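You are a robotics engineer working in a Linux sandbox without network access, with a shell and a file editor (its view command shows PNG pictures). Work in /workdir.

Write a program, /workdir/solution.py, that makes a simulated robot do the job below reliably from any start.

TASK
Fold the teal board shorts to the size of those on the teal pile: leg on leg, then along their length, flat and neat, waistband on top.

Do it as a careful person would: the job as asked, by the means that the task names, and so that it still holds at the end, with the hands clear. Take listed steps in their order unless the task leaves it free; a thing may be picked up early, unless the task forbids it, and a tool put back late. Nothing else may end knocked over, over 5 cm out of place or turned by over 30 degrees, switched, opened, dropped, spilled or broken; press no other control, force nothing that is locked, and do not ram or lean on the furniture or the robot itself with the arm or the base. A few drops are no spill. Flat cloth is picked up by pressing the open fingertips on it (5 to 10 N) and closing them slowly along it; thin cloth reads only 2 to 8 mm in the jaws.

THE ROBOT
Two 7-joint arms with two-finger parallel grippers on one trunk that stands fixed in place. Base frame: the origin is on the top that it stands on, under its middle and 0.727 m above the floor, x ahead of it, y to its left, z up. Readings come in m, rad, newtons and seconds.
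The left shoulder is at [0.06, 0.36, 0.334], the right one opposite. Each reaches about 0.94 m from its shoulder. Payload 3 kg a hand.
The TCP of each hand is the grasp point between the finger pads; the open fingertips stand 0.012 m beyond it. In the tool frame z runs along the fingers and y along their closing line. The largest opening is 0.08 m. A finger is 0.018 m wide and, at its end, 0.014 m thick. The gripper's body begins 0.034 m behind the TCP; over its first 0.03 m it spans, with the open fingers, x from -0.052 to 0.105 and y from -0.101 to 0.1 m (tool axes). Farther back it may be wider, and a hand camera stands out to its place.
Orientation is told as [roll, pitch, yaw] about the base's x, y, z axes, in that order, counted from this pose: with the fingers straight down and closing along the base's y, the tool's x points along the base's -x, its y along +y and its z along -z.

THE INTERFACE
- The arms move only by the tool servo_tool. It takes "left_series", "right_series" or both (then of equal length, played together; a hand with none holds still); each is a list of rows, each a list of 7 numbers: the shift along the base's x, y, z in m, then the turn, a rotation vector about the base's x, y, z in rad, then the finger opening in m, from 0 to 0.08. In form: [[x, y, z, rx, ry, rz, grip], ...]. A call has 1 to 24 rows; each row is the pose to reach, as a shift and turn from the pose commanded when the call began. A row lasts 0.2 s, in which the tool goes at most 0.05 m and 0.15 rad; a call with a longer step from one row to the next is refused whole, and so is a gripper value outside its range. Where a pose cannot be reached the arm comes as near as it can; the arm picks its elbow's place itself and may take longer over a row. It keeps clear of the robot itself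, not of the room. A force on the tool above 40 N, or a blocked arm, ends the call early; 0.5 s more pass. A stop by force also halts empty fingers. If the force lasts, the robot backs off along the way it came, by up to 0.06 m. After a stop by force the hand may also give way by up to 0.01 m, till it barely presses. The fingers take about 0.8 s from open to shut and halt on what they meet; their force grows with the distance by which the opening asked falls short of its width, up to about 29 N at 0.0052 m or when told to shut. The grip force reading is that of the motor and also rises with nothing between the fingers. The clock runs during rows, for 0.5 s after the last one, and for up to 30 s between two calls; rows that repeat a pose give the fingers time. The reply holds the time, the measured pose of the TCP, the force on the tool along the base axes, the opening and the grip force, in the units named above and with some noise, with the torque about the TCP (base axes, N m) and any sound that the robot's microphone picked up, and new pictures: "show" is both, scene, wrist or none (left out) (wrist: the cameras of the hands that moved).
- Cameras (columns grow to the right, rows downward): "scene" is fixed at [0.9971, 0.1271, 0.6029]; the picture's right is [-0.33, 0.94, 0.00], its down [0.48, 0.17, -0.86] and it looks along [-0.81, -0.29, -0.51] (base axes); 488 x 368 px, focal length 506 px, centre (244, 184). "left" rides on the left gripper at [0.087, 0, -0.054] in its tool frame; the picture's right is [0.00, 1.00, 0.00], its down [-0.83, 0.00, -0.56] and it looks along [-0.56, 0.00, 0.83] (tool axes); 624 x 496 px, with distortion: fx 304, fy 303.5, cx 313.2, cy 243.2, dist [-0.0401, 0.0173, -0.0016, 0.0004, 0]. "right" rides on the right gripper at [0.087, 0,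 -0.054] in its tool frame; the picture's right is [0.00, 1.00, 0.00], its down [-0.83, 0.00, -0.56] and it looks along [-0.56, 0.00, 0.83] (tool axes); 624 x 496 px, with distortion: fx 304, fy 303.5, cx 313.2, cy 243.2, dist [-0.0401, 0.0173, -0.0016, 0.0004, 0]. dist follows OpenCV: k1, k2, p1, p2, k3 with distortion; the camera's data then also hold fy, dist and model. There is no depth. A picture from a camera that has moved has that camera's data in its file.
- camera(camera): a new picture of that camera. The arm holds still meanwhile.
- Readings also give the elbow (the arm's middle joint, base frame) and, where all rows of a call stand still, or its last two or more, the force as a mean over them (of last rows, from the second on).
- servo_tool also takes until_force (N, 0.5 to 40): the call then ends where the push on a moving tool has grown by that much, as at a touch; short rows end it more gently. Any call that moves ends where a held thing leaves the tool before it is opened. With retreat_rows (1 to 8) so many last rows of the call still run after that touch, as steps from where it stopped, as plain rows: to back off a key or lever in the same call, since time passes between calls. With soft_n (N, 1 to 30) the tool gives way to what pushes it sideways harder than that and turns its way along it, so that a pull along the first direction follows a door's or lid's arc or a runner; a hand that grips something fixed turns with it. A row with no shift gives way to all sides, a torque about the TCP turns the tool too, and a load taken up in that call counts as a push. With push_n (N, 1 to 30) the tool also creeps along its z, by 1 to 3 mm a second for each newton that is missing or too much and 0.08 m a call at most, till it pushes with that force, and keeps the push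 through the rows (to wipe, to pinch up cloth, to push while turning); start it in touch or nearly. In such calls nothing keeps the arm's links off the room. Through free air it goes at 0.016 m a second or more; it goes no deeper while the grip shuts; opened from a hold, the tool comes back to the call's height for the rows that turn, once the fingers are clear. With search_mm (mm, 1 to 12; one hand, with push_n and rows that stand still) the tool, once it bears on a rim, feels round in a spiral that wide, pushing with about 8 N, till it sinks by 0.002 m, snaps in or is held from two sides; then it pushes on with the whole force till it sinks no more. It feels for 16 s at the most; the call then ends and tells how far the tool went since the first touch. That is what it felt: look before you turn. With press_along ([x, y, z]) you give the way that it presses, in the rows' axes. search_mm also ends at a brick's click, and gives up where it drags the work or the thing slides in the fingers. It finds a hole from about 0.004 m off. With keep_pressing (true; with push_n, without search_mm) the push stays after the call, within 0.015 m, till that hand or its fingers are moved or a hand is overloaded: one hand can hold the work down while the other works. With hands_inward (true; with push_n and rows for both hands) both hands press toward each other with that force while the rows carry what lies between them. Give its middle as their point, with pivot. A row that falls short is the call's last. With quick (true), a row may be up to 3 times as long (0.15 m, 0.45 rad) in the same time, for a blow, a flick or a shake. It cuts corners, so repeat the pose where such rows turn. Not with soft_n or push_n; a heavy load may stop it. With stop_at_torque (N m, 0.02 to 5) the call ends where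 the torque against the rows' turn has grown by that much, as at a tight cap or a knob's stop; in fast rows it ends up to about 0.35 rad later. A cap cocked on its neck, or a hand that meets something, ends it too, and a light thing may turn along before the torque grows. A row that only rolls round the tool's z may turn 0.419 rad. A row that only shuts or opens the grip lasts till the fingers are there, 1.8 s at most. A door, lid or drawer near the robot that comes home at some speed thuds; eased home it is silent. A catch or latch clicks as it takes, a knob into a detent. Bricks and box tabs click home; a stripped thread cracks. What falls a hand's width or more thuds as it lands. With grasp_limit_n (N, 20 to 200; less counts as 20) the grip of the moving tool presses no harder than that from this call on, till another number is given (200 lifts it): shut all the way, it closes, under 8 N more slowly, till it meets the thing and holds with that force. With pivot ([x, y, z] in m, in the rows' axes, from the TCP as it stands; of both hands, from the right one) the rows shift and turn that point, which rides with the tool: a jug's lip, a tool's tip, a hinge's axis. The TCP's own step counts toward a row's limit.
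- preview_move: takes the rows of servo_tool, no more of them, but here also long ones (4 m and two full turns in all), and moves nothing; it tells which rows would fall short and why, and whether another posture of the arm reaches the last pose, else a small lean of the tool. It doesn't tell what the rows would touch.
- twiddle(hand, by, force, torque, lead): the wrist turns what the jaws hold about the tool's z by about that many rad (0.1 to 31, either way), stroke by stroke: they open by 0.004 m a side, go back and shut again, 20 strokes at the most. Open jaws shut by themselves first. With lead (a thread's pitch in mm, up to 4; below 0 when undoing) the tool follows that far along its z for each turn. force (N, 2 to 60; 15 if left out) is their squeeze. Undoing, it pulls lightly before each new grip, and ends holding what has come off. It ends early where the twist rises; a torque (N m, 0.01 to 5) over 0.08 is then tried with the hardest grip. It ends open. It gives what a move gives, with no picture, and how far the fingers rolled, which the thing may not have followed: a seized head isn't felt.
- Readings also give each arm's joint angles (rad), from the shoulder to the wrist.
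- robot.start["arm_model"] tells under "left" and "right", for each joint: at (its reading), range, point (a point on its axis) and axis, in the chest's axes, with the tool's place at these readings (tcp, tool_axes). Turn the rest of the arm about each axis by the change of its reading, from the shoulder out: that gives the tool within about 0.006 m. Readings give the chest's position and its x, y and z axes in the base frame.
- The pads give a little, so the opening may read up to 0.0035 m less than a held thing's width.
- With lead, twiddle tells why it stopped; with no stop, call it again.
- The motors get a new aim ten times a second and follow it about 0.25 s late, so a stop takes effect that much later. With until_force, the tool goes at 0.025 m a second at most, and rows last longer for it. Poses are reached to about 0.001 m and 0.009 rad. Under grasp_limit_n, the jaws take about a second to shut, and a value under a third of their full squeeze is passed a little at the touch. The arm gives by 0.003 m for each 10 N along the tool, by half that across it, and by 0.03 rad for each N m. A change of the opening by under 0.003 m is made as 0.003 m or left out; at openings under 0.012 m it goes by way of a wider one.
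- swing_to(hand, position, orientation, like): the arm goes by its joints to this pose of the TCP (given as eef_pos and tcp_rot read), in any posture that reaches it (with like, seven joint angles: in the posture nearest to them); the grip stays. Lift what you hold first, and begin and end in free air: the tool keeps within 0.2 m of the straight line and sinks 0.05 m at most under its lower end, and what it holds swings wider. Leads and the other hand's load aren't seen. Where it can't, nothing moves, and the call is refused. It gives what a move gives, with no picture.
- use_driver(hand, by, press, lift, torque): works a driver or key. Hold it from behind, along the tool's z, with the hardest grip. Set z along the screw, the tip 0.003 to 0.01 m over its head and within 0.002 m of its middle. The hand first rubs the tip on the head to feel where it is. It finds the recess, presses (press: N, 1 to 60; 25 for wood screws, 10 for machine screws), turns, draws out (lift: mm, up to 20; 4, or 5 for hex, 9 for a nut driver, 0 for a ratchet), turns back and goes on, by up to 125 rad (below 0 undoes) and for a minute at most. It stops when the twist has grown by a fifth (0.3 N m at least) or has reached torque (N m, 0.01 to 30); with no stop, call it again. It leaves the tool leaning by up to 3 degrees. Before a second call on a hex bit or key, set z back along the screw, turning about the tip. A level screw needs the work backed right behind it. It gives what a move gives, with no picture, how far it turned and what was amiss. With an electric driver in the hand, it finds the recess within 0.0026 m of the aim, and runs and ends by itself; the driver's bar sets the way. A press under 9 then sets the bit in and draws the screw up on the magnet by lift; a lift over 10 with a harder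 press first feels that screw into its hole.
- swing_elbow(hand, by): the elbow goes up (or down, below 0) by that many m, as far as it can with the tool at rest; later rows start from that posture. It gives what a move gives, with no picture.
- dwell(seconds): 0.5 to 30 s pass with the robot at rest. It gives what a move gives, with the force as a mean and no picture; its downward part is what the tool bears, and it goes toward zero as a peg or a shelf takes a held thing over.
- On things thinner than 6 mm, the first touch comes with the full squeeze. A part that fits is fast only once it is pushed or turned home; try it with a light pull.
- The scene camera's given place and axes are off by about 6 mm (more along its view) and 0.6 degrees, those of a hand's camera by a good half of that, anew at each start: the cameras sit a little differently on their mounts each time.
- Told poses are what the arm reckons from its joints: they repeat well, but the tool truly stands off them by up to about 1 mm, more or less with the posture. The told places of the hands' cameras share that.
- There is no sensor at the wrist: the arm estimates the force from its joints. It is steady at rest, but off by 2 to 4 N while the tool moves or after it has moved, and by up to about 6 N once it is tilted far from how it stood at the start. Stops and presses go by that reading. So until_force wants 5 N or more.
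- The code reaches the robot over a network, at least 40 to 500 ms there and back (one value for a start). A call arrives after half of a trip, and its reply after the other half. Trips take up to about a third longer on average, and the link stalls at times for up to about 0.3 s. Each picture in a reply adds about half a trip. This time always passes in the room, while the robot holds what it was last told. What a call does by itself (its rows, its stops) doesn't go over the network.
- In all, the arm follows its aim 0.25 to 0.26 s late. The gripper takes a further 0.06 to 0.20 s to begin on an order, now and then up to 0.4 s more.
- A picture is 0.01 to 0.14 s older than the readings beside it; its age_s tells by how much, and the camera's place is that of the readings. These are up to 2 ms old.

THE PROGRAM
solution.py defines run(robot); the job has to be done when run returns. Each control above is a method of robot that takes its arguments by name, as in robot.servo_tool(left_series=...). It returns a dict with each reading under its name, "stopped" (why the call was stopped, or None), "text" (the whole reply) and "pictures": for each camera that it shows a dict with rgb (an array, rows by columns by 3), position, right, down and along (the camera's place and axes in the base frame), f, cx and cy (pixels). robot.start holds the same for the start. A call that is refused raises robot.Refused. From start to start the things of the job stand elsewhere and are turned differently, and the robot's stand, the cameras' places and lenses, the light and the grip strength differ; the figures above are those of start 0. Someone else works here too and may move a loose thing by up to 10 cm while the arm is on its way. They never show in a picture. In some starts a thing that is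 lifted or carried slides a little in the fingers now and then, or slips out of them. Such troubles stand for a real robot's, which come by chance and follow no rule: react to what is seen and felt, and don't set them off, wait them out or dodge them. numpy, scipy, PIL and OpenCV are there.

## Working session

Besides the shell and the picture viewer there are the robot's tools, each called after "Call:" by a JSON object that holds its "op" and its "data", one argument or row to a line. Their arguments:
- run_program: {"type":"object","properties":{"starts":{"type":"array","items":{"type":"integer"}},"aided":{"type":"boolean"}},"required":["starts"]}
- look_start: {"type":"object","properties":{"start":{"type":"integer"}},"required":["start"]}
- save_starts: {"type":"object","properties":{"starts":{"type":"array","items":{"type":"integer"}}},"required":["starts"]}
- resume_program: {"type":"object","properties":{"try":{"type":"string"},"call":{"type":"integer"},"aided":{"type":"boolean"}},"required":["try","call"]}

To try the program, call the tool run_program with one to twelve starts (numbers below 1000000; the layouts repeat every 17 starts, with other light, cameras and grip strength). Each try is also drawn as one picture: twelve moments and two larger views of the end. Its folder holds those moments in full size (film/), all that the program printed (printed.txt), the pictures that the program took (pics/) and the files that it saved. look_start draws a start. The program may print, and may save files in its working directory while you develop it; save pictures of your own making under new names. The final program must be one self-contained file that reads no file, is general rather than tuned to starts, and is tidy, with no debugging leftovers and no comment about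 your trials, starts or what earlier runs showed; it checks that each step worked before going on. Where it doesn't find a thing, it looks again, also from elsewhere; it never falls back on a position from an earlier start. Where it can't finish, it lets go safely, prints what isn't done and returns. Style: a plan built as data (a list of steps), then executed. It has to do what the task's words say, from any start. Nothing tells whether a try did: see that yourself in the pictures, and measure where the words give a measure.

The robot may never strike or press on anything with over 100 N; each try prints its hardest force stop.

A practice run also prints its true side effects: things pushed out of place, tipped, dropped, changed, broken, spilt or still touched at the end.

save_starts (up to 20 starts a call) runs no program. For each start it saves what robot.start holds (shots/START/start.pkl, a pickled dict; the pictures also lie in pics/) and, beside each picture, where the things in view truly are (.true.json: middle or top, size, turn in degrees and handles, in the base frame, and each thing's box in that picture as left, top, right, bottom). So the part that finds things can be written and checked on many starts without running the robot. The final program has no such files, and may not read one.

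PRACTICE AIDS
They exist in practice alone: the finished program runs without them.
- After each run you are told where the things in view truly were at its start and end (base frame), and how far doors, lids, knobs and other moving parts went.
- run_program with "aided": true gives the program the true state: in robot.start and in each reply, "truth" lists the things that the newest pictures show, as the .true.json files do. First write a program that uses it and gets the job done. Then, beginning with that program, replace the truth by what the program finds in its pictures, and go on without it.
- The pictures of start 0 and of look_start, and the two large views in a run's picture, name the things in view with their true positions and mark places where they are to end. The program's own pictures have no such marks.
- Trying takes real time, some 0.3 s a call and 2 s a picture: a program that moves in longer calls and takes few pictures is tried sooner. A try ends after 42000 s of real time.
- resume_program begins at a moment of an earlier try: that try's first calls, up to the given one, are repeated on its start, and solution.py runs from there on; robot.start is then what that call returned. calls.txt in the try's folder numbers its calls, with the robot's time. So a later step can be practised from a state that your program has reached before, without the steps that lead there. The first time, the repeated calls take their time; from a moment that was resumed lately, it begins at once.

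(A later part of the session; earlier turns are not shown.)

```bash
cd /workdir && cat dev/main.py
```

```text
"""Fold the board shorts leg on leg, then along their length, to the pile's size.

Both folds are made the same way: the two hands pinch the cloth on the fold
line, lift it until its two sides hang against each other, and lay it down
sideways with the free edges trailing.  Lengths are in m, angles in degrees.
"""
from collections import namedtuple

import cv2
import numpy as np
from scipy.interpolate import PchipInterpolator
from scipy.spatial.transform import Rotation

HANDS = ("left", "right")
SIDE = {"left": 1.0, "right": -1.0}
UP = np.array([0.0, 0.0, 1.0])

MAX_ROWS = 24
FINGERTIP = 0.012        # fingertips beyond the TCP
WIDE_OPEN = 0.08
NEARLY_SHUT = 0.014      # narrowest opening that the jaws drive to directly
EMPTY_JAWS = 0.001       # jaws that read less hold no cloth
FIRM_GRIP_N = 12.0
PRESS_N = 7.0
HIGH_HOVER = 0.19        # fingertips above the table for a near look
LOW_HOVER = 0.035        # fingertips above the table before feeling for it

CELL = 0.002             # grid of the top view
VIEW_X, VIEW_Y = (-0.05, 0.80), (-0.85, 0.85)
LOOK_SHIFTS = [(0.0, 0.0), (0.05, 0.08), (-0.07, 0.04), (0.0, 0.18)]
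PILE_HEIGHT = 0.03

WAIST_INSET = 0.035      # pinch points, from the nearest edges
HEM_INSET = 0.04
SIDE_INSET = 0.028
SIZE_TOLERANCE = 0.035

Pose = namedtuple("Pose", "position rotation")
Step = namedtuple("Step", "goal action retry_from")


class Setback(Exception):
    """A step did not have the effect that it should have."""


def unit(vector):
    return vector / np.linalg.norm(vector)


def heading_of(vector):
    return np.degrees(np.arctan2(vector[1], vector[0]))


def attitude(heading=0.0, spin=0.0, roll=0.0, pitch=0.0):
    """Fingers down, spun about themselves, then tilted in axes turned by heading."""
    return Rotation.from_euler("zxyz", [spin, roll, pitch, heading], degrees=True)


class Frame:
    """Axes on the table: u along the shorts from the waist, v across to the left."""

    def __init__(self, origin, direction):
        self.origin = np.array([origin[0], origin[1], 0.0])
        self.along = unit(np.array([direction[0], direction[1], 0.0]))
        self.across = np.cross(UP, self.along)
        self.heading = heading_of(self.along)

    def point(self, u, v, z=0.0):
        return self.origin + u * self.along + v * self.across + z * UP

    def local(self, points):
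        offset = np.asarray(points)[..., :2] - self.origin[:2]
        return offset @ self.along[:2], offset @ self.across[:2]


# ---------------------------------------------------------------- seeing

def teal_at(picture, points):
    """For a grid of base-frame points: (shows teal cloth, is in clear view)."""
    offset = points - np.asarray(picture["position"])
    depth = np.maximum(offset @ np.asarray(picture["along"]), 1e-3)
    x = np.clip(offset @ np.asarray(picture["right"]) / depth, -2, 2)
    y = np.clip(offset @ np.asarray(picture["down"]) / depth, -2, 2)
    clear_of_fingers = (y < 0.24) | ((np.abs(x) < 0.1) & (y < 0.7))
    k1, k2, p1, p2, k3 = picture.get("dist", np.zeros(5))
    r2 = x * x + y * y
    radial = 1 + r2 * (k1 + r2 * (k2 + r2 * k3))
    column = picture["cx"] + picture["f"] * (x * radial + 2 * p1 * x * y + p2 * (r2 + 2 * x * x))
    row = picture["cy"] + picture.get("fy", picture["f"]) * (
        y * radial + p1 * (r2 + 2 * y * y) + 2 * p2 * x * y)
    rows, columns = picture["rgb"].shape[:2]
    seen = clear_of_fingers & (column > 1) & (column < columns - 2) & (row > 1) & (row < rows - 2)
    image = cv2.GaussianBlur(np.asarray(picture["rgb"], np.float32), (0, 0), 0.8)
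    colour = cv2.remap(image, column.astype(np.float32), row.astype(np.float32), cv2.INTER_LINEAR)
    red, green, blue = np.moveaxis(colour, -1, 0)
    return seen & (green > 1.18 * red + 3) & (blue > red) & (green > 0.72 * blue), seen


def edge_distance(picture, start, direction, reach):
    """How far from start cloth turns to table, or table to cloth; None if not in view."""
    steps = np.arange(0.0, reach, 0.001)
    teal, seen = (line[0] for line in teal_at(picture, (start + steps[:, None] * direction)[None]))
    changed = np.convolve(seen & (teal != teal[0]), np.ones(3), "valid") == 3
    return steps[np.argmax(changed)] if seen[0] and changed.any() else None


Patch = namedtuple("Patch", "outline points area whole")


def teal_patches(pictures, height):
    """The teal patches on the level plane at that height, largest first."""
    xs, ys = np.arange(*VIEW_X, CELL), np.arange(*VIEW_Y, CELL)
    grid = np.stack(np.meshgrid(xs, ys, [height], indexing="ij"), -1)[:, :, 0]
    views = [teal_at(picture, grid) for picture in pictures]
    votes, voters = (np.sum(layer, 0).astype(np.float32) for layer in zip(*views))
    mask = cv2.GaussianBlur(votes / np.maximum(voters, 1), (0, 0), 1.5) > 0.5
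    mask = cv2.morphologyEx(mask.astype(np.uint8), cv2.MORPH_OPEN, np.ones((5, 5), np.uint8))
    border = cv2.dilate((voters == 0).astype(np.uint8), np.ones((7, 7), np.uint8)) > 0
    patches = []
    for contour in cv2.findContours(mask, cv2.RETR_EXTERNAL, cv2.CHAIN_APPROX_NONE)[0]:
        if cv2.contourArea(contour) * CELL ** 2 > 0.015:
            inside = cv2.drawContours(np.zeros_like(mask), [contour], 0, 1, cv2.FILLED) > 0
            outline = grid[contour[:, 0, 1], contour[:, 0, 0], :2]
            patches.append(Patch(outline, grid[inside][:, :2], inside.sum() * CELL ** 2,
                                 (inside & border).sum() < 20))
    return sorted(patches, key=lambda patch: -patch.area)


def nearest_patch(patches, place):
    """The patch that lies at or near that place, if it is wholly in view."""
    for patch in sorted(patches, key=lambda p: np.linalg.norm(p.points.mean(0) - place[:2]))[:1]:
        if patch.whole and np.linalg.norm(patch.points.mean(0) - place[:2]) < 0.25:
            return patch
    return None


def box_sides(patch):
    """Sides of the smallest rectangle round a patch, the shorter first."""
    return np.sort(cv2.minAreaRect(patch.outline.astype(np.float32))[1]) + CELL


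def extent_across(frame, patch, at):
    """Right and left limit of a patch at one place along the frame."""
    u, v = frame.local(patch.points)
    strip = v[np.abs(u - at) < 2 * CELL]
    if not len(strip):
        raise Setback("the cloth has an unexpected outline")
    return strip.min(), strip.max()


def extent_along(frame, patch, at):
    """Near and far limit of a patch at one place across the frame."""
    return extent_across(Frame(frame.origin, -frame.across), patch, -at)


def align(frame, patch, stations, pick):
    """The frame turned onto the line through pick(right, left) of the patch's cross sections."""
    for _ in range(3):
        offsets = [pick(extent_across(frame, patch, u)) for u in stations]
        slope, offset = np.polyfit(stations, offsets, 1)
        frame = Frame(frame.point(0, offset), frame.along + slope * frame.across)
    return frame


Shorts = namedtuple("Shorts", "frame length half_width area")


def open_shorts(patch):
    """Measure a patch as shorts spread out flat; None if it has no two legs."""
    contour = np.round(patch.outline / CELL).astype(np.int32)
    hull = cv2.convexHull(contour)
    depths = [cv2.pointPolygonTest(hull, (float(x), float(y)), True) * CELL for x, y in contour]
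    if not patch.whole or max(depths) < 0.08:
        return None
    gap = patch.outline[np.array(depths) > 0.25 * max(depths)].mean(0)
    middle = patch.points.mean(0)
    frame = Frame(middle, gap - middle)
    u, _ = frame.local(patch.outline)
    frame = align(frame, patch, np.linspace(u.min() + 0.04, u.max() - 0.04, 20), np.mean)
    half_width = np.ptp(frame.local(patch.outline)[1]) / 2
    waist, hem = np.mean([extent_along(frame, patch, s * half_width / 3) for s in (-1, 1)], 0)
    return Shorts(Frame(frame.point(waist, 0), frame.along), hem - waist, half_width, patch.area)


# ---------------------------------------------------------------- moving

class Arms:
    """Both arms, moved by absolute poses and kept off the table unless feeling for it."""

    def __init__(self, robot):
        self.robot = robot
        self.reading = robot.start
        self.grip = {hand: min(WIDE_OPEN, self.opening(hand)) for hand in HANDS}
        self.table = 0.0     # the base stands on the table; refined by touch

    def pose(self, hand):
        return Pose(np.array(self.reading[hand + "_eef_pos"], float),
                    Rotation.from_euler("xyz", self.reading[hand + "_tcp_rot"]))

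    def opening(self, hand):
        return self.reading[hand + "_opening"]

    def height(self, hand):
        """Of the fingertips above the table."""
        return self.pose(hand).position[2] - FINGERTIP - self.table

    def above(self, place, height):
        """The TCP position that has the fingertips so high over a place on the table."""
        return np.array([place[0], place[1], self.table + FINGERTIP + height])

    def picture(self, hand):
        return self.robot.camera(camera=hand)["pictures"][hand]

    def play(self, paths, **options):
        """Run rows of (pose, opening) for each hand; returns why they were stopped, or None."""
        for first in range(0, len(next(iter(paths.values()))), MAX_ROWS):
            series = {}
            for hand, path in paths.items():
                now = self.pose(hand)
                series[hand + "_series"] = [
                    np.r_[pose.position - now.position,
                          (pose.rotation * now.rotation.inv()).as_rotvec(), opening].tolist()
                    for pose, opening in path[first:first + MAX_ROWS]]
                self.grip[hand] = series[hand + "_series"][-1][6]
            try:
                self.reading = self.robot.servo_tool(**series, **options)
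            except self.robot.Refused as refusal:
                raise Setback(f"a move was refused: {refusal}") from refusal
            if self.reading["stopped"]:
                return self.reading["stopped"]
            if "out of reach" in self.reading["text"]:
                return "a pose was out of reach"
        return None

    def glide(self, routes, stride=0.045, ramp=2, grips=None):
        """Move smoothly through each hand's list of poses, speeding up over ramp rows."""
        starts = {hand: self.pose(hand) for hand in routes}
        knots = {hand: np.array([np.r_[p.position, (p.rotation * starts[hand].rotation.inv()).as_rotvec()]
                                 for p in [starts[hand], *route]]) for hand, route in routes.items()}
        legs = np.diff(list(knots.values()), axis=1)
        effort = np.maximum(np.linalg.norm(legs[..., :3], axis=2) / stride,
                            np.linalg.norm(legs[..., 3:], axis=2) / 0.13).max(0)
        marks = np.r_[0.0, np.cumsum(np.maximum(effort, 0.01))]
        count = int(np.ceil(marks[-1])) + ramp
        while True:
            ticks = np.arange(count) + 0.5
            speed = np.minimum(1.0, np.minimum(ticks, count - ticks) / ramp)
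            progress = np.r_[0.0, np.cumsum(speed)] / speed.sum() * marks[-1]
            rows = {hand: PchipInterpolator(marks, knots[hand])(progress) for hand in routes}
            steps = np.diff(list(rows.values()), axis=1)
            if (np.linalg.norm(steps[..., :3], axis=2).max() < 0.047
                    and np.linalg.norm(steps[..., 3:], axis=2).max() < 0.138):
                break
            count += 1
        paths = {}
        for hand, start in starts.items():
            floor = min(start.position[2], self.table + FINGERTIP + 0.012)
            opening = (grips or self.grip)[hand]
            paths[hand] = [(Pose(np.r_[row[:2], max(row[2], floor)],
                                 Rotation.from_rotvec(row[3:]) * start.rotation), opening)
                           for row in rows[hand][1:]]
        stopped = self.play(paths)
        if stopped:
            raise Setback(stopped)

    def rise(self, hands, height):
        """Go straight up until the fingertips are at least so high."""
        routes = {hand: [Pose(self.above(self.pose(hand).position, height), self.pose(hand).rotation)]
                  for hand in hands if self.height(hand) < height - 0.003}
        if routes:
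            self.glide(routes, ramp=1)

    def set_jaws(self, openings, rows=1, **options):
        return self.play({hand: [(self.pose(hand), opening)] * rows
                          for hand, opening in openings.items()}, **options)

    def press(self, hands):
        """Feel down for the table and press the fingertips lightly on what lies there."""
        lower = {hand: [(Pose(self.above(self.pose(hand).position, height), self.pose(hand).rotation),
                         self.grip[hand]) for height in np.linspace(self.height(hand), -0.02, 4)[1:]]
                 for hand in hands}
        self.play(lower, until_force=6.0)
        for _ in range(4):
            self.set_jaws({hand: self.grip[hand] for hand in hands}, rows=3, push_n=PRESS_N)
            if all(self.reading[hand + "_force"][2] > 0.6 * PRESS_N and self.height(hand) < 0.02
                   for hand in hands):
                return
        raise Setback("the fingertips did not find the table")

    def stroke(self, openings):
        """Slide the pressed fingertips slowly to these openings, taking the cloth along."""
        for _ in range(3):
            starts = {hand: min(WIDE_OPEN, self.opening(hand)) for hand in openings}
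            count = int(max(abs(openings[hand] - starts[hand]) for hand in openings) / 0.008) + 1
            paths = {hand: [(self.pose(hand), opening) for opening
                            in np.linspace(starts[hand], openings[hand], count + 1)[1:]]
                     for hand in openings}
            if not self.play(paths, push_n=PRESS_N):
                return
        raise Setback("the fingers could not slide on the table")

    def pinch(self, hands):
        """Gather the cloth under the pressed fingertips into a ridge and hold it firmly."""
        self.stroke({hand: NEARLY_SHUT for hand in hands})
        self.set_jaws({hand: 0.0 for hand in hands}, rows=3)
        for _ in range(2):
            slack = [hand for hand in hands if self.reading[hand + "_grip_force"] < FIRM_GRIP_N]
            if slack:
                self.set_jaws({hand: 0.002 for hand in slack})
                self.set_jaws({hand: 0.0 for hand in slack}, rows=2)
        self.check_held(hands)

    def check_held(self, hands=HANDS):
        for hand in hands:
            if self.opening(hand) < EMPTY_JAWS:
                raise Setback(f"the {hand} hand holds no cloth")

    def let_go(self, away):
        """Open both hands without pushing the laid cloth back, and lift them off it."""
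        self.glide({hand: [Pose(self.pose(hand).position + away[hand], self.pose(hand).rotation)]
                    for hand in HANDS}, stride=0.008, ramp=1, grips=dict.fromkeys(HANDS, 0.045))
        self.rise(HANDS, 0.12)

    def spin(self, hand):
        """How far the hand is spun from its rest, counted in the way that its wrist can go."""
        turned = -SIDE[hand] * heading_of(self.pose(hand).rotation.apply([1.0, 0.0, 0.0]))
        return (turned + 90) % 360 - 90

    def pass_midway(self, grips):
        """Go to where each hand, spun half way round, is clear of the other and the post."""
        self.glide({"left": [Pose(self.above((0.50, 0.17), 0.26), attitude(spin=-90))],
                    "right": [Pose(self.above((0.28, -0.11), 0.26), attitude(spin=90))]}, grips=grips)

    def overlook(self, shift):
        """Raise both open hands over the table and return their cameras' pictures."""
        wide = dict.fromkeys(HANDS, WIDE_OPEN)
        self.rise(HANDS, 0.12)
        if any(self.spin(hand) > 135 for hand in HANDS):
            self.pass_midway(wide)
        self.glide({hand: [Pose(np.array([0.49 + shift[0], SIDE[hand] * (0.17 + shift[1]), 0.56]),
                                attitude(pitch=28))] for hand in HANDS}, grips=wide)
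        return {hand: self.picture(hand) for hand in HANDS}


# ---------------------------------------------------------------- the job

class Folding:
    """The steps of the job, and what they have found out so far."""

    def __init__(self, robot):
        self.arms = Arms(robot)
        self.shorts = None       # as they lay spread out
        self.pile = None
        self.halved = None       # frame on the first fold's edge
        self.laid_at = None      # middle of the shorts after the latest fold
        self.spots = {}          # where each hand is to pinch

    def search(self, what, find):
        """Look down on the table from one place after another until find succeeds."""
        for shift in LOOK_SHIFTS:
            found = find(self.arms.overlook(shift))
            if found is not None:
                return found
        raise Setback(f"could not make out {what}")

    def find_laid(self, height):
        return self.search("the shorts", lambda pictures: nearest_patch(
            teal_patches(pictures.values(), self.arms.table + height), self.laid_at))

    def fold_length(self):
        """The pile's size along the shorts: the side less like their half width."""
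        return max(box_sides(self.pile), key=lambda side: abs(side - self.shorts.half_width))

    def hover(self, frame, spin, height, grips=None, hands=HANDS):
        self.arms.glide({hand: [Pose(self.arms.above(self.spots[hand], height),
                                     attitude(frame.heading, -SIDE[hand] * spin))] for hand in hands},
                        grips=grips)

    def edge(self, picture, place, direction, expected, tolerance=0.02, height=0.004):
        """Distance from a place to an edge of the cloth, which has to be about where expected."""
        start = np.r_[place[:2], self.arms.table + height]
        distance = edge_distance(picture, start, direction, expected + tolerance + 0.003)
        if distance is None or distance < expected - tolerance:
            raise Setback("the shorts are not where they were seen")
        return distance

    def survey(self):
        def find(pictures):
            patches = teal_patches(pictures.values(), self.arms.table)
            shorts = open_shorts(patches[0]) if len(patches) > 1 else None
            if shorts is None:
                return None
            for patch in patches[1:]:
                place = patch.points.mean(0)
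                nearer = pictures["left" if place[1] > 0 else "right"]
                pile = nearest_patch(teal_patches([nearer], self.arms.table + PILE_HEIGHT), place)
                if pile is not None and np.abs(box_sides(pile) - shorts.half_width).min() < 0.05:
                    return shorts, pile
            return None

        self.shorts, self.pile = self.search("the spread shorts and the pile", find)

    def centre_on_gap(self):
        """Put the left hand's spot midway between the legs, near the hems; returns the gap."""
        frame, spot, picture = self.shorts.frame, self.spots["left"], self.arms.picture("left")
        left, right = (self.edge(picture, spot, s * frame.across, 0.035, 0.025) for s in (1, -1))
        spot = spot + frame.across * (left - right) / 2
        hem = np.mean([self.edge(picture, spot + s * 0.055 * frame.across, frame.along, HEM_INSET)
                       for s in (1, -1)])
        self.spots["left"] = spot + frame.along * (hem - HEM_INSET)
        return left + right

    def reach_centre_line(self):
        arms, frame = self.arms, self.shorts.frame
        self.spots = {"left": frame.point(self.shorts.length - HEM_INSET, 0),
                      "right": frame.point(WAIST_INSET, 0)}
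        arms.pass_midway({"left": WIDE_OPEN, "right": 0.05})
        self.hover(frame, 180, HIGH_HOVER)
        self.centre_on_gap()
        picture, spot = arms.picture("right"), self.spots["right"]
        left, right = (self.edge(picture, spot, s * frame.across, 0.2, 0.06) for s in (1, -1))
        if abs(left - right) > 0.04:
            raise Setback("the waistband is not where it was seen")
        waist = self.edge(picture, spot, -frame.along, WAIST_INSET)
        self.spots["right"] = spot + frame.across * (left - right) / 2 + frame.along * (WAIST_INSET - waist)
        self.hover(frame, 180, LOW_HOVER)

    def gather_legs(self):
        arms, frame = self.arms, self.shorts.frame
        self.edge(arms.picture("right"), self.spots["right"], -frame.along, WAIST_INSET)
        self.centre_on_gap()
        self.hover(frame, 180, LOW_HOVER, hands=["left"])
        arms.press(["left"])
        arms.table += arms.height("left") - 0.002
        for _ in range(3):
            gap = self.gap_at_fingers()
            if gap < 0.016:
                return
            arms.stroke({"left": max(NEARLY_SHUT, arms.opening("left") - gap + 0.006)})
            arms.rise(["left"], 0.018)
            arms.set_jaws({"left": 0.065})
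            arms.press(["left"])
        raise Setback("the legs did not come together")

    def gap_at_fingers(self):
        """Width of the bare table between the legs, just ahead of the left fingertips."""
        frame = self.shorts.frame
        middle = np.r_[self.spots["left"][:2], self.arms.table + 0.003] + 0.02 * frame.along
        line = middle + np.arange(-0.05, 0.05, 0.001)[:, None] * frame.across
        teal, seen = teal_at(self.arms.picture("left"), line[None])
        return 0.001 * np.sum(seen & ~teal)

    def pinch(self):
        self.arms.press(HANDS)
        self.arms.pinch(HANDS)

    def carry(self, routes):
        self.arms.glide(routes, stride=0.03, ramp=5)
        self.arms.check_held()

    def lay_leg_on_leg(self):
        arms = self.arms
        hem, waist = arms.pose("left").position, arms.pose("right").position
        span = np.linalg.norm((hem - waist)[:2])

        def route(*stations):
            routes = {"left": [], "right": []}
            for waist_y, hem_y, height, roll in stations:
                line = np.array([np.sqrt(span ** 2 - (hem_y - waist_y) ** 2), hem_y - waist_y])
                rotation = attitude(heading_of(line), 180, roll=roll)
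                routes["right"].append(Pose(arms.above((waist[0], waist_y), height), rotation))
                routes["left"].append(Pose(arms.above((waist[0] + line[0], hem_y), height), rotation))
            return routes

        hang = self.shorts.half_width - 0.02
        end = min(0.16, self.pile.outline[:, 1].min() - 0.15)
        self.carry(route((waist[1], hem[1], 0.6 * hang, 0), (-0.05, -0.08, hang, 0), (-0.11, -0.25, hang, 0)))
        landing = route((-0.10, -0.19, 0.93 * hang, 0), (-0.07, -0.07, 0.7 * hang, 0),
                        (0.0, end - 0.13, 0.5 * hang, 0), (min(0.12, end), end, 0.022, -15))
        self.carry(landing)
        hem, waist = landing["left"][-1].position, landing["right"][-1].position
        self.halved = Frame(waist, hem - waist)
        self.laid_at = self.halved.point(span / 2, -self.shorts.half_width / 2)
        arms.let_go({"left": 0.015 * self.halved.across, "right": 0.008 * self.halved.across})

    def inspect_halved(self):
        patch = self.find_laid(0.01)
        frame, length = self.halved, self.shorts.length
        start = frame.local(patch.outline)[0].min()
        frame = align(frame, patch, start + np.linspace(0.1, 0.55, 12) * length, max)
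        waist, hem = extent_along(frame, patch, -self.shorts.half_width / 3)
        self.halved = frame = Frame(frame.point(waist, 0), frame.along)
        width = np.ptp(extent_across(frame, patch, 0.85 * length))
        if (abs(hem - waist - length) > 0.04 or abs(width - 0.88 * self.shorts.half_width) > 0.05
                or not 0.43 < patch.area / self.shorts.area < 0.58):
            raise Setback("the legs do not lie flat on each other")

    def reach_cross_line(self):
        arms, frame = self.arms, self.halved
        patch = nearest_patch(teal_patches([arms.picture(h) for h in HANDS], arms.table + 0.01), self.laid_at)
        at = self.fold_length()
        right, left = extent_across(frame, patch, at)
        self.spots = {"left": frame.point(at, left - SIDE_INSET), "right": frame.point(at, right + SIDE_INSET)}
        self.hover(frame, 90, HIGH_HOVER + 0.03, grips=dict.fromkeys(HANDS, 0.065))
        self.edge(arms.picture("left"), frame.point(at, -0.1), -frame.along, at, 0.03, 0.012)
        self.hover(frame, 90, LOW_HOVER)
        for hand in HANDS:
            outward = SIDE[hand] * frame.across
            side = self.edge(arms.picture(hand), self.spots[hand], outward, SIDE_INSET, height=0.008)
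            self.spots[hand] = self.spots[hand] + outward * (side - SIDE_INSET)
        self.hover(frame, 90, LOW_HOVER)

    def lay_waist_on_legs(self):
        arms, frame = self.arms, self.halved
        at = frame.local(arms.pose("left").position)[0]
        sides = {hand: frame.local(arms.pose(hand).position)[1] for hand in HANDS}

        def route(*stations):
            return {hand: [Pose(arms.above(frame.point(u, sides[hand]), height),
                                attitude(frame.heading, -SIDE[hand] * 90, pitch=pitch))
                           for u, height, pitch in stations] for hand in HANDS}

        hang = self.shorts.length - at + 0.025
        back, end = at - 0.17, at + 0.135
        self.carry(route((at - 0.04, 0.55 * hang, 0), (back, hang, 0)))
        self.carry(route((back + 0.05, 0.93 * hang, 0), (back + 0.16, 0.67 * hang, 0), (end, 0.027, 20)))
        self.laid_at = frame.point(end - at / 2, np.mean(list(sides.values())))
        arms.let_go(dict.fromkeys(HANDS, 0.02 * frame.along))

    def inspect_folded(self):
        size, wanted = box_sides(self.find_laid(0.015)), box_sides(self.pile)
        print("folded to %.3f x %.3f m; the pile measures %.3f x %.3f m" % (*size, *wanted))
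        if np.abs(size - wanted).max() > SIZE_TOLERANCE:
            raise Setback("the folded shorts are not the size of the pile")

    def withdraw(self):
        """Lower whatever is still held onto the table, let go of it and clear the hands."""
        arms = self.arms
        holding = [hand for hand in HANDS if arms.grip[hand] == 0.0 and arms.opening(hand) > EMPTY_JAWS]
        if holding:
            arms.glide({hand: [Pose(arms.above(arms.pose(hand).position, min(0.05, arms.height(hand))),
                                    arms.pose(hand).rotation)] for hand in holding}, stride=0.03)
        arms.set_jaws({hand: max(0.045, arms.grip[hand]) for hand in HANDS})
        arms.rise(HANDS, HIGH_HOVER)


PLAN = [
    Step("find the shorts and the pile", Folding.survey, None),
    Step("reach over the centre line", Folding.reach_centre_line, Folding.survey),
    Step("draw the legs together", Folding.gather_legs, Folding.survey),
    Step("pinch the waistband and both legs", Folding.pinch, Folding.survey),
    Step("lay leg on leg", Folding.lay_leg_on_leg, None),
    Step("check the first fold", Folding.inspect_halved, None),
    Step("reach over the second fold line", Folding.reach_cross_line, Folding.inspect_halved),
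    Step("pinch both ends of that line", Folding.pinch, Folding.inspect_halved),
    Step("lay the waist on the legs", Folding.lay_waist_on_legs, None),
    Step("check the size against the pile", Folding.inspect_folded, None),
]
MAX_RETRIES = 5


def run(robot):
    job = Folding(robot)
    actions = [step.action for step in PLAN]
    index = retries = 0
    while index < len(PLAN):
        step = PLAN[index]
        try:
            step.action(job)
            index += 1
        except Setback as setback:
            print(f"could not {step.goal}: {setback}")
            try:
                job.withdraw()
            except Setback as trouble:
                print(f"could not withdraw the hands: {trouble}")
            retries += 1
            if step.retry_from is None or retries > MAX_RETRIES:
                print("not done: " + "; ".join(left.goal for left in PLAN[index:]))
                return
            index = actions.index(step.retry_from)
```

```bash
cd /workdir && cat dev/trace.py && cat dev/util.py && cat dev/tv.py dev/mont.py && ls runs dev
```

```text
# ---- development trace
def _log(*a):
    with open('log.txt','a') as f: print(*a,file=f)
def _wrap():
    import inspect
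    play=Arms.play
    def p(self,paths,**o):
        s=play(self,paths,**o); l=self.reading
        who=[f.function for f in inspect.stack(0)[1:5] if f.function not in('run','<module>','_run_code')]
        _log('<'.join(who[:3]),'t=%.0f'%l['time'],*['| %s %s F%s o%.1f g%.0f'%(h[0],np.round(l[h+'_eef_pos'],3),np.round(l[h+'_force']).astype(int),l[h+'_opening']*1000,l[h+'_grip_force']) for h in HANDS],s or '')
        for line in l['text'].split('\n'):
            if not line.startswith(('left_','right_','time','chest','left joints','right joints','stopped')): _log('NOTE',line[:250])
        for t in l.get('truth',[]):
            if t['name']=='board shorts' and ('carry' in who or 'overlook' in who): _log('   T',t['own_corners'],t['neck'],t['top_z'],t['lies_open'])
        return s
    Arms.play=p
    edge=Folding.edge
    def e(self,picture,place,direction,expected,*a,**k):
        d=None
        try:
            d=edge(self,picture,place,direction,expected,*a,**k); return d
        finally: _log('   edge',np.round(place[:2],3),np.round(direction[:2],1),round(expected,3),d)
    Folding.edge=e
    gap=Folding.gap_at_fingers
    def g(self):
        d=gap(self); _log('   gap',d,'table',self.arms.table); return d
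    Folding.gap_at_fingers=g
    carry=Folding.carry
    def c(self,*a,**k):
        try: return carry(self,*a,**k)
        finally:
            for cam in ('scene','left','right'): self.arms.robot.camera(camera=cam)
    Folding.carry=c
_wrap()
import numpy as np, cv2, pickle, json, glob
def project(cam,P):
    d=P-np.asarray(cam['position'])
    z=d@np.asarray(cam['along']); zz=np.maximum(z,1e-3)
    x=d@np.asarray(cam['right'])/zz; y=d@np.asarray(cam['down'])/zz
    ok=(z>0.02)&(x*x+y*y<2.2)
    if 'dist' in cam:
        k1,k2,p1,p2,k3=cam['dist']; r=x*x+y*y; g=1+k1*r+k2*r*r+k3*r**3
        x,y=x*g+2*p1*x*y+p2*(r+2*x*x), y*g+p1*(r+2*y*y)+2*p2*x*y
    u=cam['cx']+cam['f']*x; v=cam['cy']+cam.get('fy',cam['f'])*y
    return np.where(ok,u,-99),np.where(ok,v,-99)
def top(cam,z=0,res=0.002,X=(-0.2,0.8),Y=(-0.8,0.8),grid=True):
    xs=np.arange(X[0],X[1],res); ys=np.arange(Y[0],Y[1],res)
    P=np.stack([*np.meshgrid(xs,ys,indexing='ij'),np.full((len(xs),len(ys)),z)],-1)
    u,v=project(cam,P)
    im=cv2.remap(cam['rgb'],u.astype('f4'),v.astype('f4'),cv2.INTER_LINEAR)
    if grid:
        o=im.copy()
        for x in np.arange(-1,1,0.1):
            r=int(round((x-X[0])/res)); cv2.line(o,(0,r),(9999,r),(255,255,255),1); cv2.putText(im,'%.1f'%x,(0,r),0,0.4,(255,255,0));cv2.putText(o,'%.1f'%x,(0,r),0,0.4,(255,255,0))
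            c=int(round((x-Y[0])/res)); cv2.line(o,(c,0),(c,9999),(255,255,255),1); cv2.putText(im,'%.1f'%x,(c,10),0,0.4,(255,255,0));cv2.putText(o,'%.1f'%x,(c,10),0,0.4,(255,255,0))
        im=cv2.addWeighted(im,0.75,o,0.25,0)
    return im
def save(p,im): cv2.imwrite(p,np.ascontiguousarray(im[...,::-1]))
def load(p):
    c=json.load(open(p[:-4]+'.json')); c['rgb']=cv2.imread(p)[...,::-1].copy(); return c
import sys; sys.path.insert(0,'/workdir/dev')
from util import *
out=sys.argv[1]
ims=[top(load(p),0.0,0.00125,(0,0.7),(-0.42,0.42),False) for p in sys.argv[2:]]
for m,p in zip(ims,sys.argv[2:]): cv2.putText(m,p.replace('runs/','').replace('pics/','')[:-4],(3,14),0,0.5,(255,255,0))
c=min(3,len(ims))
while len(ims)%c: ims.append(ims[0]*0)
save('/workdir/pics/'+out,np.vstack([np.hstack(ims[i:i+c]) for i in range(0,len(ims),c)]))
import sys,glob,cv2,numpy as np,os
out,cols,w=sys.argv[1],int(sys.argv[2]),int(sys.argv[3]); fs=sys.argv[4:]
ims=[]
h=None
for f in fs:
    m=cv2.imread(f)
    if h is None: h=int(w*m.shape[0]/m.shape[1])
    m=cv2.resize(m,(w,h),interpolation=cv2.INTER_AREA); cv2.putText(m,f.replace('runs/','').replace('pics/','')[-34:-4],(3,14),0,0.45,(0,255,255)); ims.append(m)
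while len(ims)%cols: ims.append(ims[0]*0)
cv2.imwrite('/workdir/pics/'+out,np.vstack([np.hstack(ims[i:i+cols]) for i in range(0,len(ims),cols)]))
dev:
e1.py
e2.py
e3.py
e4.py
e5.py
e6.py
e7.py
e8.py
lib.py
main.py
mont.py
trace.py
tv.py
util.py

runs:
002_start1
003_start0
004_start9
005_start9
006_start0
007_start13
007_start9
008_start12
008_start13
008_start3
008_start9
009_start10
010_start12
010_start13
010_start3
010_start9
011_start12
012_start0
012_start10
012_start11
012_start7
```

```bash
cd /workdir && cat dev/e6.py dev/lib.py
```

```text
def run(robot):
    b=Bot(robot); c=tr(robot.start); F=Frame(c); t=time.time()
    uw,uh=0.035,0.435
    b.go(left=(F.p(0.45,0.1,0.15),F.r(0,-100),0.08),right=(F.p(0.2,-0.15,0.15),F.r(0,100),0.05),astep=0.145)
    b.go(left=(F.p(uh,0,0.025),F.r(0,-180)),right=(F.p(uw+0.05,0,0.08),F.r(0,180)),astep=0.145)
    b.go(left=(b.pos('left')-[0,0,0.05],),until_force=6)
    b.go(left=(None,),nmin=2,push_n=7)
    b.go(left=(None,None,0.022),nmin=6,push_n=7)
    b.go(left=(F.p(uh,0,0.025),))
    b.go(left=(None,None,0.065),right=(F.p(uw,0,0.025),),nmin=3)
    pinch(b,{'left':0,'right':0},show='wrist')
    z0=b.floor-0.002; x0=b.pos('right')[0]; D=uh-uw
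    def way(L):
        W={'left':[],'right':[]}
        for yw,zw,yh,zh,l in L:
            dx=np.sqrt(D*D-(yh-yw)**2-(zh-zw)**2); a=np.degrees(np.arctan2(yh-yw,dx)); p=-np.degrees(np.arcsin((zh-zw)/D))*0.5
            R=deg(0,0,a)*deg(l,p,0)*deg(0,0,180)
            W['right'].append(([x0,yw,z0+zw],R)); W['left'].append(([x0+dx,yh,z0+zh],R))
        return W
    yw,yh=b.pos('right')[1],b.pos('left')[1]
    sweep(b,way([(yw,0.18,yh,0.18,0),(-0.05,0.295,-0.08,0.295,0),(-0.11,0.295,-0.25,0.295,0)]),show='both')
    sweep(b,way([(-0.10,0.275,-0.19,0.275,0),(-0.07,0.205,-0.06,0.205,0),(0.0,0.15,0.03,0.15,0),(0.12,0.02,0.17,0.02,-20)]),show='both')
    b.go(left=(b.pos('left')+[0,0.015,0],None,0.04),right=(b.pos('right')+[0,0.005,0],None,0.04),nmin=3)
    b.go(left=(b.pos('left')+[0,0,0.1],),right=(b.pos('right')+[0.03,-0.02,0.1],))
    b.go(left=([0.5,0.2,0.3],deg(0,0,-80)),right=([0.3,-0.1,0.3],deg(0,0,80)),astep=0.145)
    r=look(b); c=tr(r); cam=r['pictures']['right']
    G=Frame(c); G.th=np.degrees(np.arcsin(0.05/D))+3; G.R=deg(0,0,G.th); G.o=np.array(sh(r)['neck'])*[1,1,0]
    vs=np.arange(-0.35,0.06,0.001); m=teal_at(cam,np.array([G.p(0.272,v,z0-0.008) for v in vs])); a,e=vs[m].max(),vs[m].min(); print(a,e)
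    vl,vr=a-0.025,e+0.03
    b.go(left=(G.p(0.272,vl,0.15),G.r(0,-90),0.065),right=(G.p(0.272,vr,0.15),G.r(0,90),0.065),astep=0.145)
    b.go(left=(G.p(0.272,vl,z0+0.025),),right=(G.p(0.272,vr,z0+0.025),))
    pinch(b,{'left':0,'right':0},show='wrist')
    def way2(L): return {'left':[(G.p(u,vl,z0+z),G.r(0,-90,p)) for u,z,p in L],'right':[(G.p(u,vr,z0+z),G.r(0,90,p)) for u,z,p in L]}
    sweep(b,way2([(0.23,0.12,0),(0.11,0.225,0)]),show='both')
    sweep(b,way2([(0.16,0.21,0),(0.27,0.15,0),(0.42,0.025,20)]),show='both')
    b.go(left=(b.pos('left')+[0.02,0,0],None,0.045),right=(b.pos('right')+[0.02,0,0],None,0.045),nmin=3)
    b.go(left=(b.pos('left')+[0.02,0,0.1],),right=(b.pos('right')+[0.02,0,0.1],),show='wrist')
    tr(look(b)); print(time.time()-t)
import numpy as np, cv2, time, pickle
from scipy.spatial.transform import Rotation as Rot
import builtins
def print(*a):
    with open('log.txt','a') as f: builtins.print(*a,file=f)
R0=np.diag([-1.,1,-1])
def rpy(r,p,y): return Rot.from_euler('xyz',[r,p,y])
def deg(r,p,y): return Rot.from_euler('xyz',[r,p,y],degrees=True)
def gq(g): return min(g,0.08) if g>=0.012 else 0.0
class Bot:
    def __init__(s,robot):
        s.r=robot; s.floor=0.022; s.last=robot.start; s.grip={h:min(0.08,robot.start[h+'_opening']) if robot.start[h+'_opening']>0.02 else 0.0 for h in('left','right')}
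    def pos(s,h): return np.array(s.last[h+'_eef_pos'])
    def rot(s,h): return rpy(*s.last[h+'_tcp_rot'])
    def st(s,tag=''):
        l=s.last
        print(tag,'t=%.0f'%l['time'],*['| %s %s F%s o%.1f g%.0f'%(h[0],l[h+'_eef_pos'],np.round(l[h+'_force']).astype(int),l[h+'_opening']*1000,l[h+'_grip_force']) for h in('left','right')])
    def play(s,paths,**kw):
        n=len(next(iter(paths.values())))
        for i in range(0,n,24):
            a={}
            for h,p in paths.items():
                p0,r0=s.pos(h),s.rot(h)
                a[h+'_series']=[[*map(float,q-p0),*map(float,(r*r0.inv()).as_rotvec()),float(g)] for q,r,g in p[i:i+24]]
                s.grip[h]=a[h+'_series'][-1][6]
            s.last=s.r.servo_tool(**a,**kw)
            if s.last['stopped']:
                if 'as was asked' not in s.last['stopped']: print('STOP',s.last['stopped'])
                break
            for line in s.last['text'].split('\n'):
                if not line.startswith(('left_','right_','time','chest','stops so','left joints','right joints')): print('NOTE',line[:250])
            if 'out of reach' in s.last['text']: raise SystemExit
        return s.last
    def go(s,step=0.04,astep=0.12,nmin=1,**kw):
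        T={h:kw.pop(h) for h in('left','right') if h in kw}
        n=nmin; G={}
        for h,t in T.items():
            t=list(t)+[None]*(3-len(t))
            p=s.pos(h) if t[0] is None else np.array(t[0],float); r=s.rot(h) if t[1] is None else t[1]; g=s.grip[h] if t[2] is None else t[2]
            if 'until_force' not in kw and 'push_n' not in kw: p[2]=max(p[2],min(s.floor,s.pos(h)[2]))
            G[h]=(p,r,g)
            n=max(n,int(np.ceil(np.linalg.norm(p-s.pos(h))/step)),int(np.ceil((r*s.rot(h).inv()).magnitude()/astep)))
        P={}
        for h,(p,r,g) in G.items():
            p0,r0,g0=s.pos(h),s.rot(h),s.grip[h]; w=(r*r0.inv()).as_rotvec()
            P[h]=[(p0+(p-p0)*k/n,Rot.from_rotvec(w*k/n)*r0,gq(g0+(g-g0)*k/n)) for k in range(1,n+1)]
        return s.play(P,**kw)
    def cam(s,c):
        r=s.r.camera(camera=c); s.truth=r.get('truth'); return r['pictures'][c]
def sh(r):
    return [t for t in r['truth'] if t['name']=='board shorts'][0]
def tr(r):
    t=sh(r); print('   T',t['own_corners'],t['neck'],t['top_z'],t['lies_open'])
    return np.array(t['own_corners'])
class Frame:
    def __init__(s,c):
        s.o=(c[2]+c[3])/2; d=(c[0]+c[1])/2-s.o; s.th=np.degrees(np.arctan2(d[1],d[0])); s.R=deg(0,0,s.th); s.o[2]=0
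    def p(s,u,v,z): return s.o+s.R.apply([u,v,z])
    def r(s,lean,yaw,pitch=0): return s.R*deg(lean,pitch,0)*deg(0,0,yaw)
    def inv(s,p): return s.R.inv().apply(np.array(p)-s.o)
def pinch(b,shift,push=7,n=8,show='none'):
    b.go(**{h:(b.pos(h)-[0,0,0.05],) for h in shift},until_force=6)
    b.go(**{h:(None,) for h in shift},nmin=3,push_n=push); b.floor=max(b.pos(h)[2] for h in shift)+0.002
    b.go(**{h:(b.pos(h)+shift[h],None,0) for h in shift},nmin=n,push_n=push,show=show); b.st('shut')
def look(b):
    r=b.go(left=([0.46,0.17,0.42],deg(0,34,0),0.08),right=([0.46,-0.17,0.42],deg(0,34,0),0.08),step=0.048,astep=0.145,show='both'); return r
from scipy.interpolate import PchipInterpolator
def project(cam,P):
    d=P-np.asarray(cam['position'])
    z=d@np.asarray(cam['along']); zz=np.maximum(z,1e-3)
    x=d@np.asarray(cam['right'])/zz; y=d@np.asarray(cam['down'])/zz
    ok=(z>0.02)&(x*x+y*y<2.2)
    if 'dist' in cam:
        k1,k2,p1,p2,k3=cam['dist']; r=x*x+y*y; g=1+k1*r+k2*r*r+k3*r**3
        x,y=x*g+2*p1*x*y+p2*(r+2*x*x), y*g+p1*(r+2*y*y)+2*p2*x*y
    u=cam['cx']+cam['f']*x; v=cam['cy']+cam.get('fy',cam['f'])*y
    return np.where(ok,u,-99),np.where(ok,v,-99)
def teal_at(cam,P):
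    u,v=project(cam,P); f=cv2.remap(cam['rgb'],u[None].astype('f4'),v[None].astype('f4'),1)[0].astype(float)
    return (f[:,1]+f[:,2])/2>f[:,0]*1.2+3
def sweep(b,W,step=0.03,ramp=5,**kw):
    K={h:np.array([[*b.pos(h),0,0,0]]+[[*p,*(r*b.rot(h).inv()).as_rotvec()] for p,r in w]) for h,w in W.items()}
    s=np.r_[0,np.cumsum(np.max([np.linalg.norm(np.diff(k[:,:3],axis=0),axis=1) for k in K.values()],0))]
    n=min(24,int(np.ceil(s[-1]/step))+ramp); i=np.arange(n)+0.5
    v=np.minimum(1,np.minimum(i,n-i)/ramp); q=np.cumsum(v)/v.sum()*s[-1]
    P={}
    for h,k in K.items():
        X=PchipInterpolator(s,k)(q); X[:,2]=np.maximum(X[:,2],b.floor)
        P[h]=[(x[:3],Rot.from_rotvec(x[3:])*b.rot(h),b.grip[h]) for x in X]
    r=b.play(P,**kw); b.st('sweep'); tr(r); return r
```

View /workdir/start0/pics/000_scene.png

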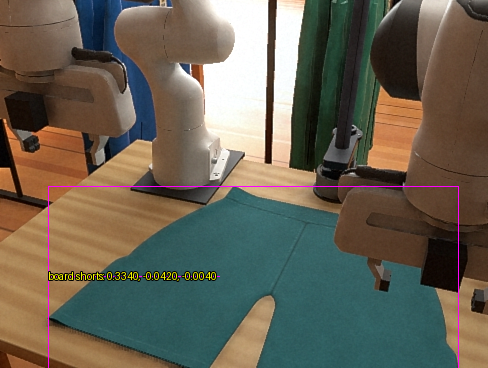

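```bash
cd /workdir && ls runs/010_start12 runs/010_start12/film runs/010_start12/pics runs/003_start0/pics; cat runs/010_start12/log.txt; cat shots/0/pics/*scene*.true.json 2>/dev/null | head -80; ls shots/0 shots/0/*
```

```text
runs/003_start0/pics:
000_left.json
000_left.png
000_right.json
000_right.png
000_scene.json
000_scene.png
001_left.json
001_left.png
001_right.json
001_right.png
001_scene.json
001_scene.png
005_left.json
005_left.png
005_right.json
005_right.png
005_scene.json
005_scene.png
006_left.json
006_left.png
008_left.json
008_left.png
010_left.json
010_left.png
010_scene.json
010_scene.png
011_left.json
011_left.png
011_right.json
011_right.png
011_scene.json
011_scene.png
012_left.json
012_left.png
012_right.json
012_right.png
012_scene.json
012_scene.png
013_left.json
013_left.png
013_scene.json
013_scene.png
015_left.json
015_left.png
015_scene.json
015_scene.png

runs/010_start12:
calls.txt
film
film.png
log.txt
pics
printed.txt
solution.py

runs/010_start12/film:
00_0s.png
01_7s.png
02_12s.png
03_31s.png
04_37s.png
05_43s.png
06_46s.png
07_52s.png
08_59s.png
09_68s.png
10_75s.png
11_76s.png

runs/010_start12/pics:
000_left.json
000_left.png
000_right.json
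000_right.png
000_scene.json
000_scene.png
012_left.json
012_left.png
012_right.json
012_right.png
014_left.json
014_left.png
014_right.json
014_right.png
014_scene.json
014_scene.png
015_left.json
015_left.png
015_right.json
015_right.png
015_scene.json
015_scene.png
020_left.json
020_left.png
020_right.json
020_right.png
020_scene.json
020_scene.png
026_left.json
026_left.png
026_right.json
026_right.png
028_left.json
028_left.png
028_right.json
028_right.png
028_scene.json
028_scene.png
029_left.json
029_left.png
029_right.json
029_right.png
029_scene.json
029_scene.png
031_left.json
031_left.png
031_right.json
031_right.png
032_left.json
032_left.png
032_right.json
032_right.png
032_scene.json
032_scene.png
   T [[0.599, -0.318, 0.005], [0.569, 0.316, 0.005], [0.095, 0.174, 0.006], [0.115, -0.219, 0.009]] [0.105, -0.024, 0.0] 0.017 1.0
shut t=26 | l [0.5398, -0.0031, 0.0134] F[-2  1  6] o4.9 g4 | r [0.1405, -0.0207, 0.0148] F[1 2 6] o5.3 g27
sweep t=31 | l [0.5147, -0.2497, 0.3065] F[-2  1  0] o4.9 g3 | r [0.1403, -0.1106, 0.307] F[ 0  1 -1] o5.1 g27
   T [[0.569, -0.296, 0.041], [0.581, -0.257, 0.039], [0.128, -0.084, 0.116], [0.113, -0.125, 0.119]] [0.11, -0.101, 0.309] 0.314 0.12
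sweep t=36 | l [0.5378, 0.1706, 0.0354] F[-2 -2  1] o4.9 g3 | r [0.1399, 0.1204, 0.0349] F[-1  1  2] o5.1 g27
   T [[0.63, -0.076, 0.029], [0.627, -0.072, 0.0], [0.138, -0.049, 0.001], [0.141, -0.055, 0.02]] [0.109, 0.116, 0.038] 0.043 0.47
   T [[0.63, -0.077, 0.029], [0.627, -0.072, 0.0], [0.138, -0.049, 0.0], [0.141, -0.055, 0.018]] [0.105, 0.135, 0.01] 0.034 0.49
-0.0009999999999996678 -0.2659999999999999
shut t=59 | l [0.3783, 0.1567, 0.0175] F[ 0 -1  6] o7.0 g17 | r [0.4141, -0.0475, 0.0187] F[-2  4  6] o8.2 g21
sweep t=64 | l [0.217, 0.13, 0.238] F[ 1 -2 -1] o6.5 g16 | r [0.2553, -0.0789, 0.237] F[-1  2  0] o7.5 g19
   T [[0.329, -0.13, 0.057], [0.292, -0.132, 0.04], [0.181, -0.049, 0.0], [0.176, -0.058, 0.011]] [0.136, 0.126, 0.006] 0.252 0.12
sweep t=68 | l [0.523, 0.1833, 0.0403] F[-2 -1  0] o6.5 g16 | r [0.56, -0.0227, 0.04] F[-3  3  0] o7.5 g19
   T [[0.426, -0.116, 0.0], [0.397, -0.112, 0.017], [0.303, -0.026, 0.001], [0.315, -0.027, 0.03]] [0.27, 0.153, 0.016] 0.054 0.29
   T [[0.427, -0.116, 0.0], [0.398, -0.112, 0.016], [0.304, -0.026, 0.001], [0.314, -0.029, 0.024]] [0.27, 0.154, 0.009] 0.038 0.31
486.7551636695862
{"time_s": 0.0, "things": [{"name": "board shorts", "centre": [0.334, -0.042, -0.004], "corners": [[0.085, -0.226, 0.004], [0.559, -0.369, 0.0], [0.586, 0.265, 0.0], [0.102, 0.166, 0.0]], "top_z": 0.012, "own_corners": [[0.559, -0.369, 0.0], [0.586, 0.265, 0.0], [0.102, 0.166, 0.0], [0.085, -0.226, 0.004]], "lies_open": 1.0, "neck": [0.093, -0.032, -0.005], "box": [48, 186, 458, 368]}]}shots/0/start.pkl

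shots/0:
pics
start.pkl

shots/0/pics:
000_left.json
000_left.png
000_left.true.json
000_right.json
000_right.png
000_right.true.json
000_scene.json
000_scene.png
000_scene.true.json
```

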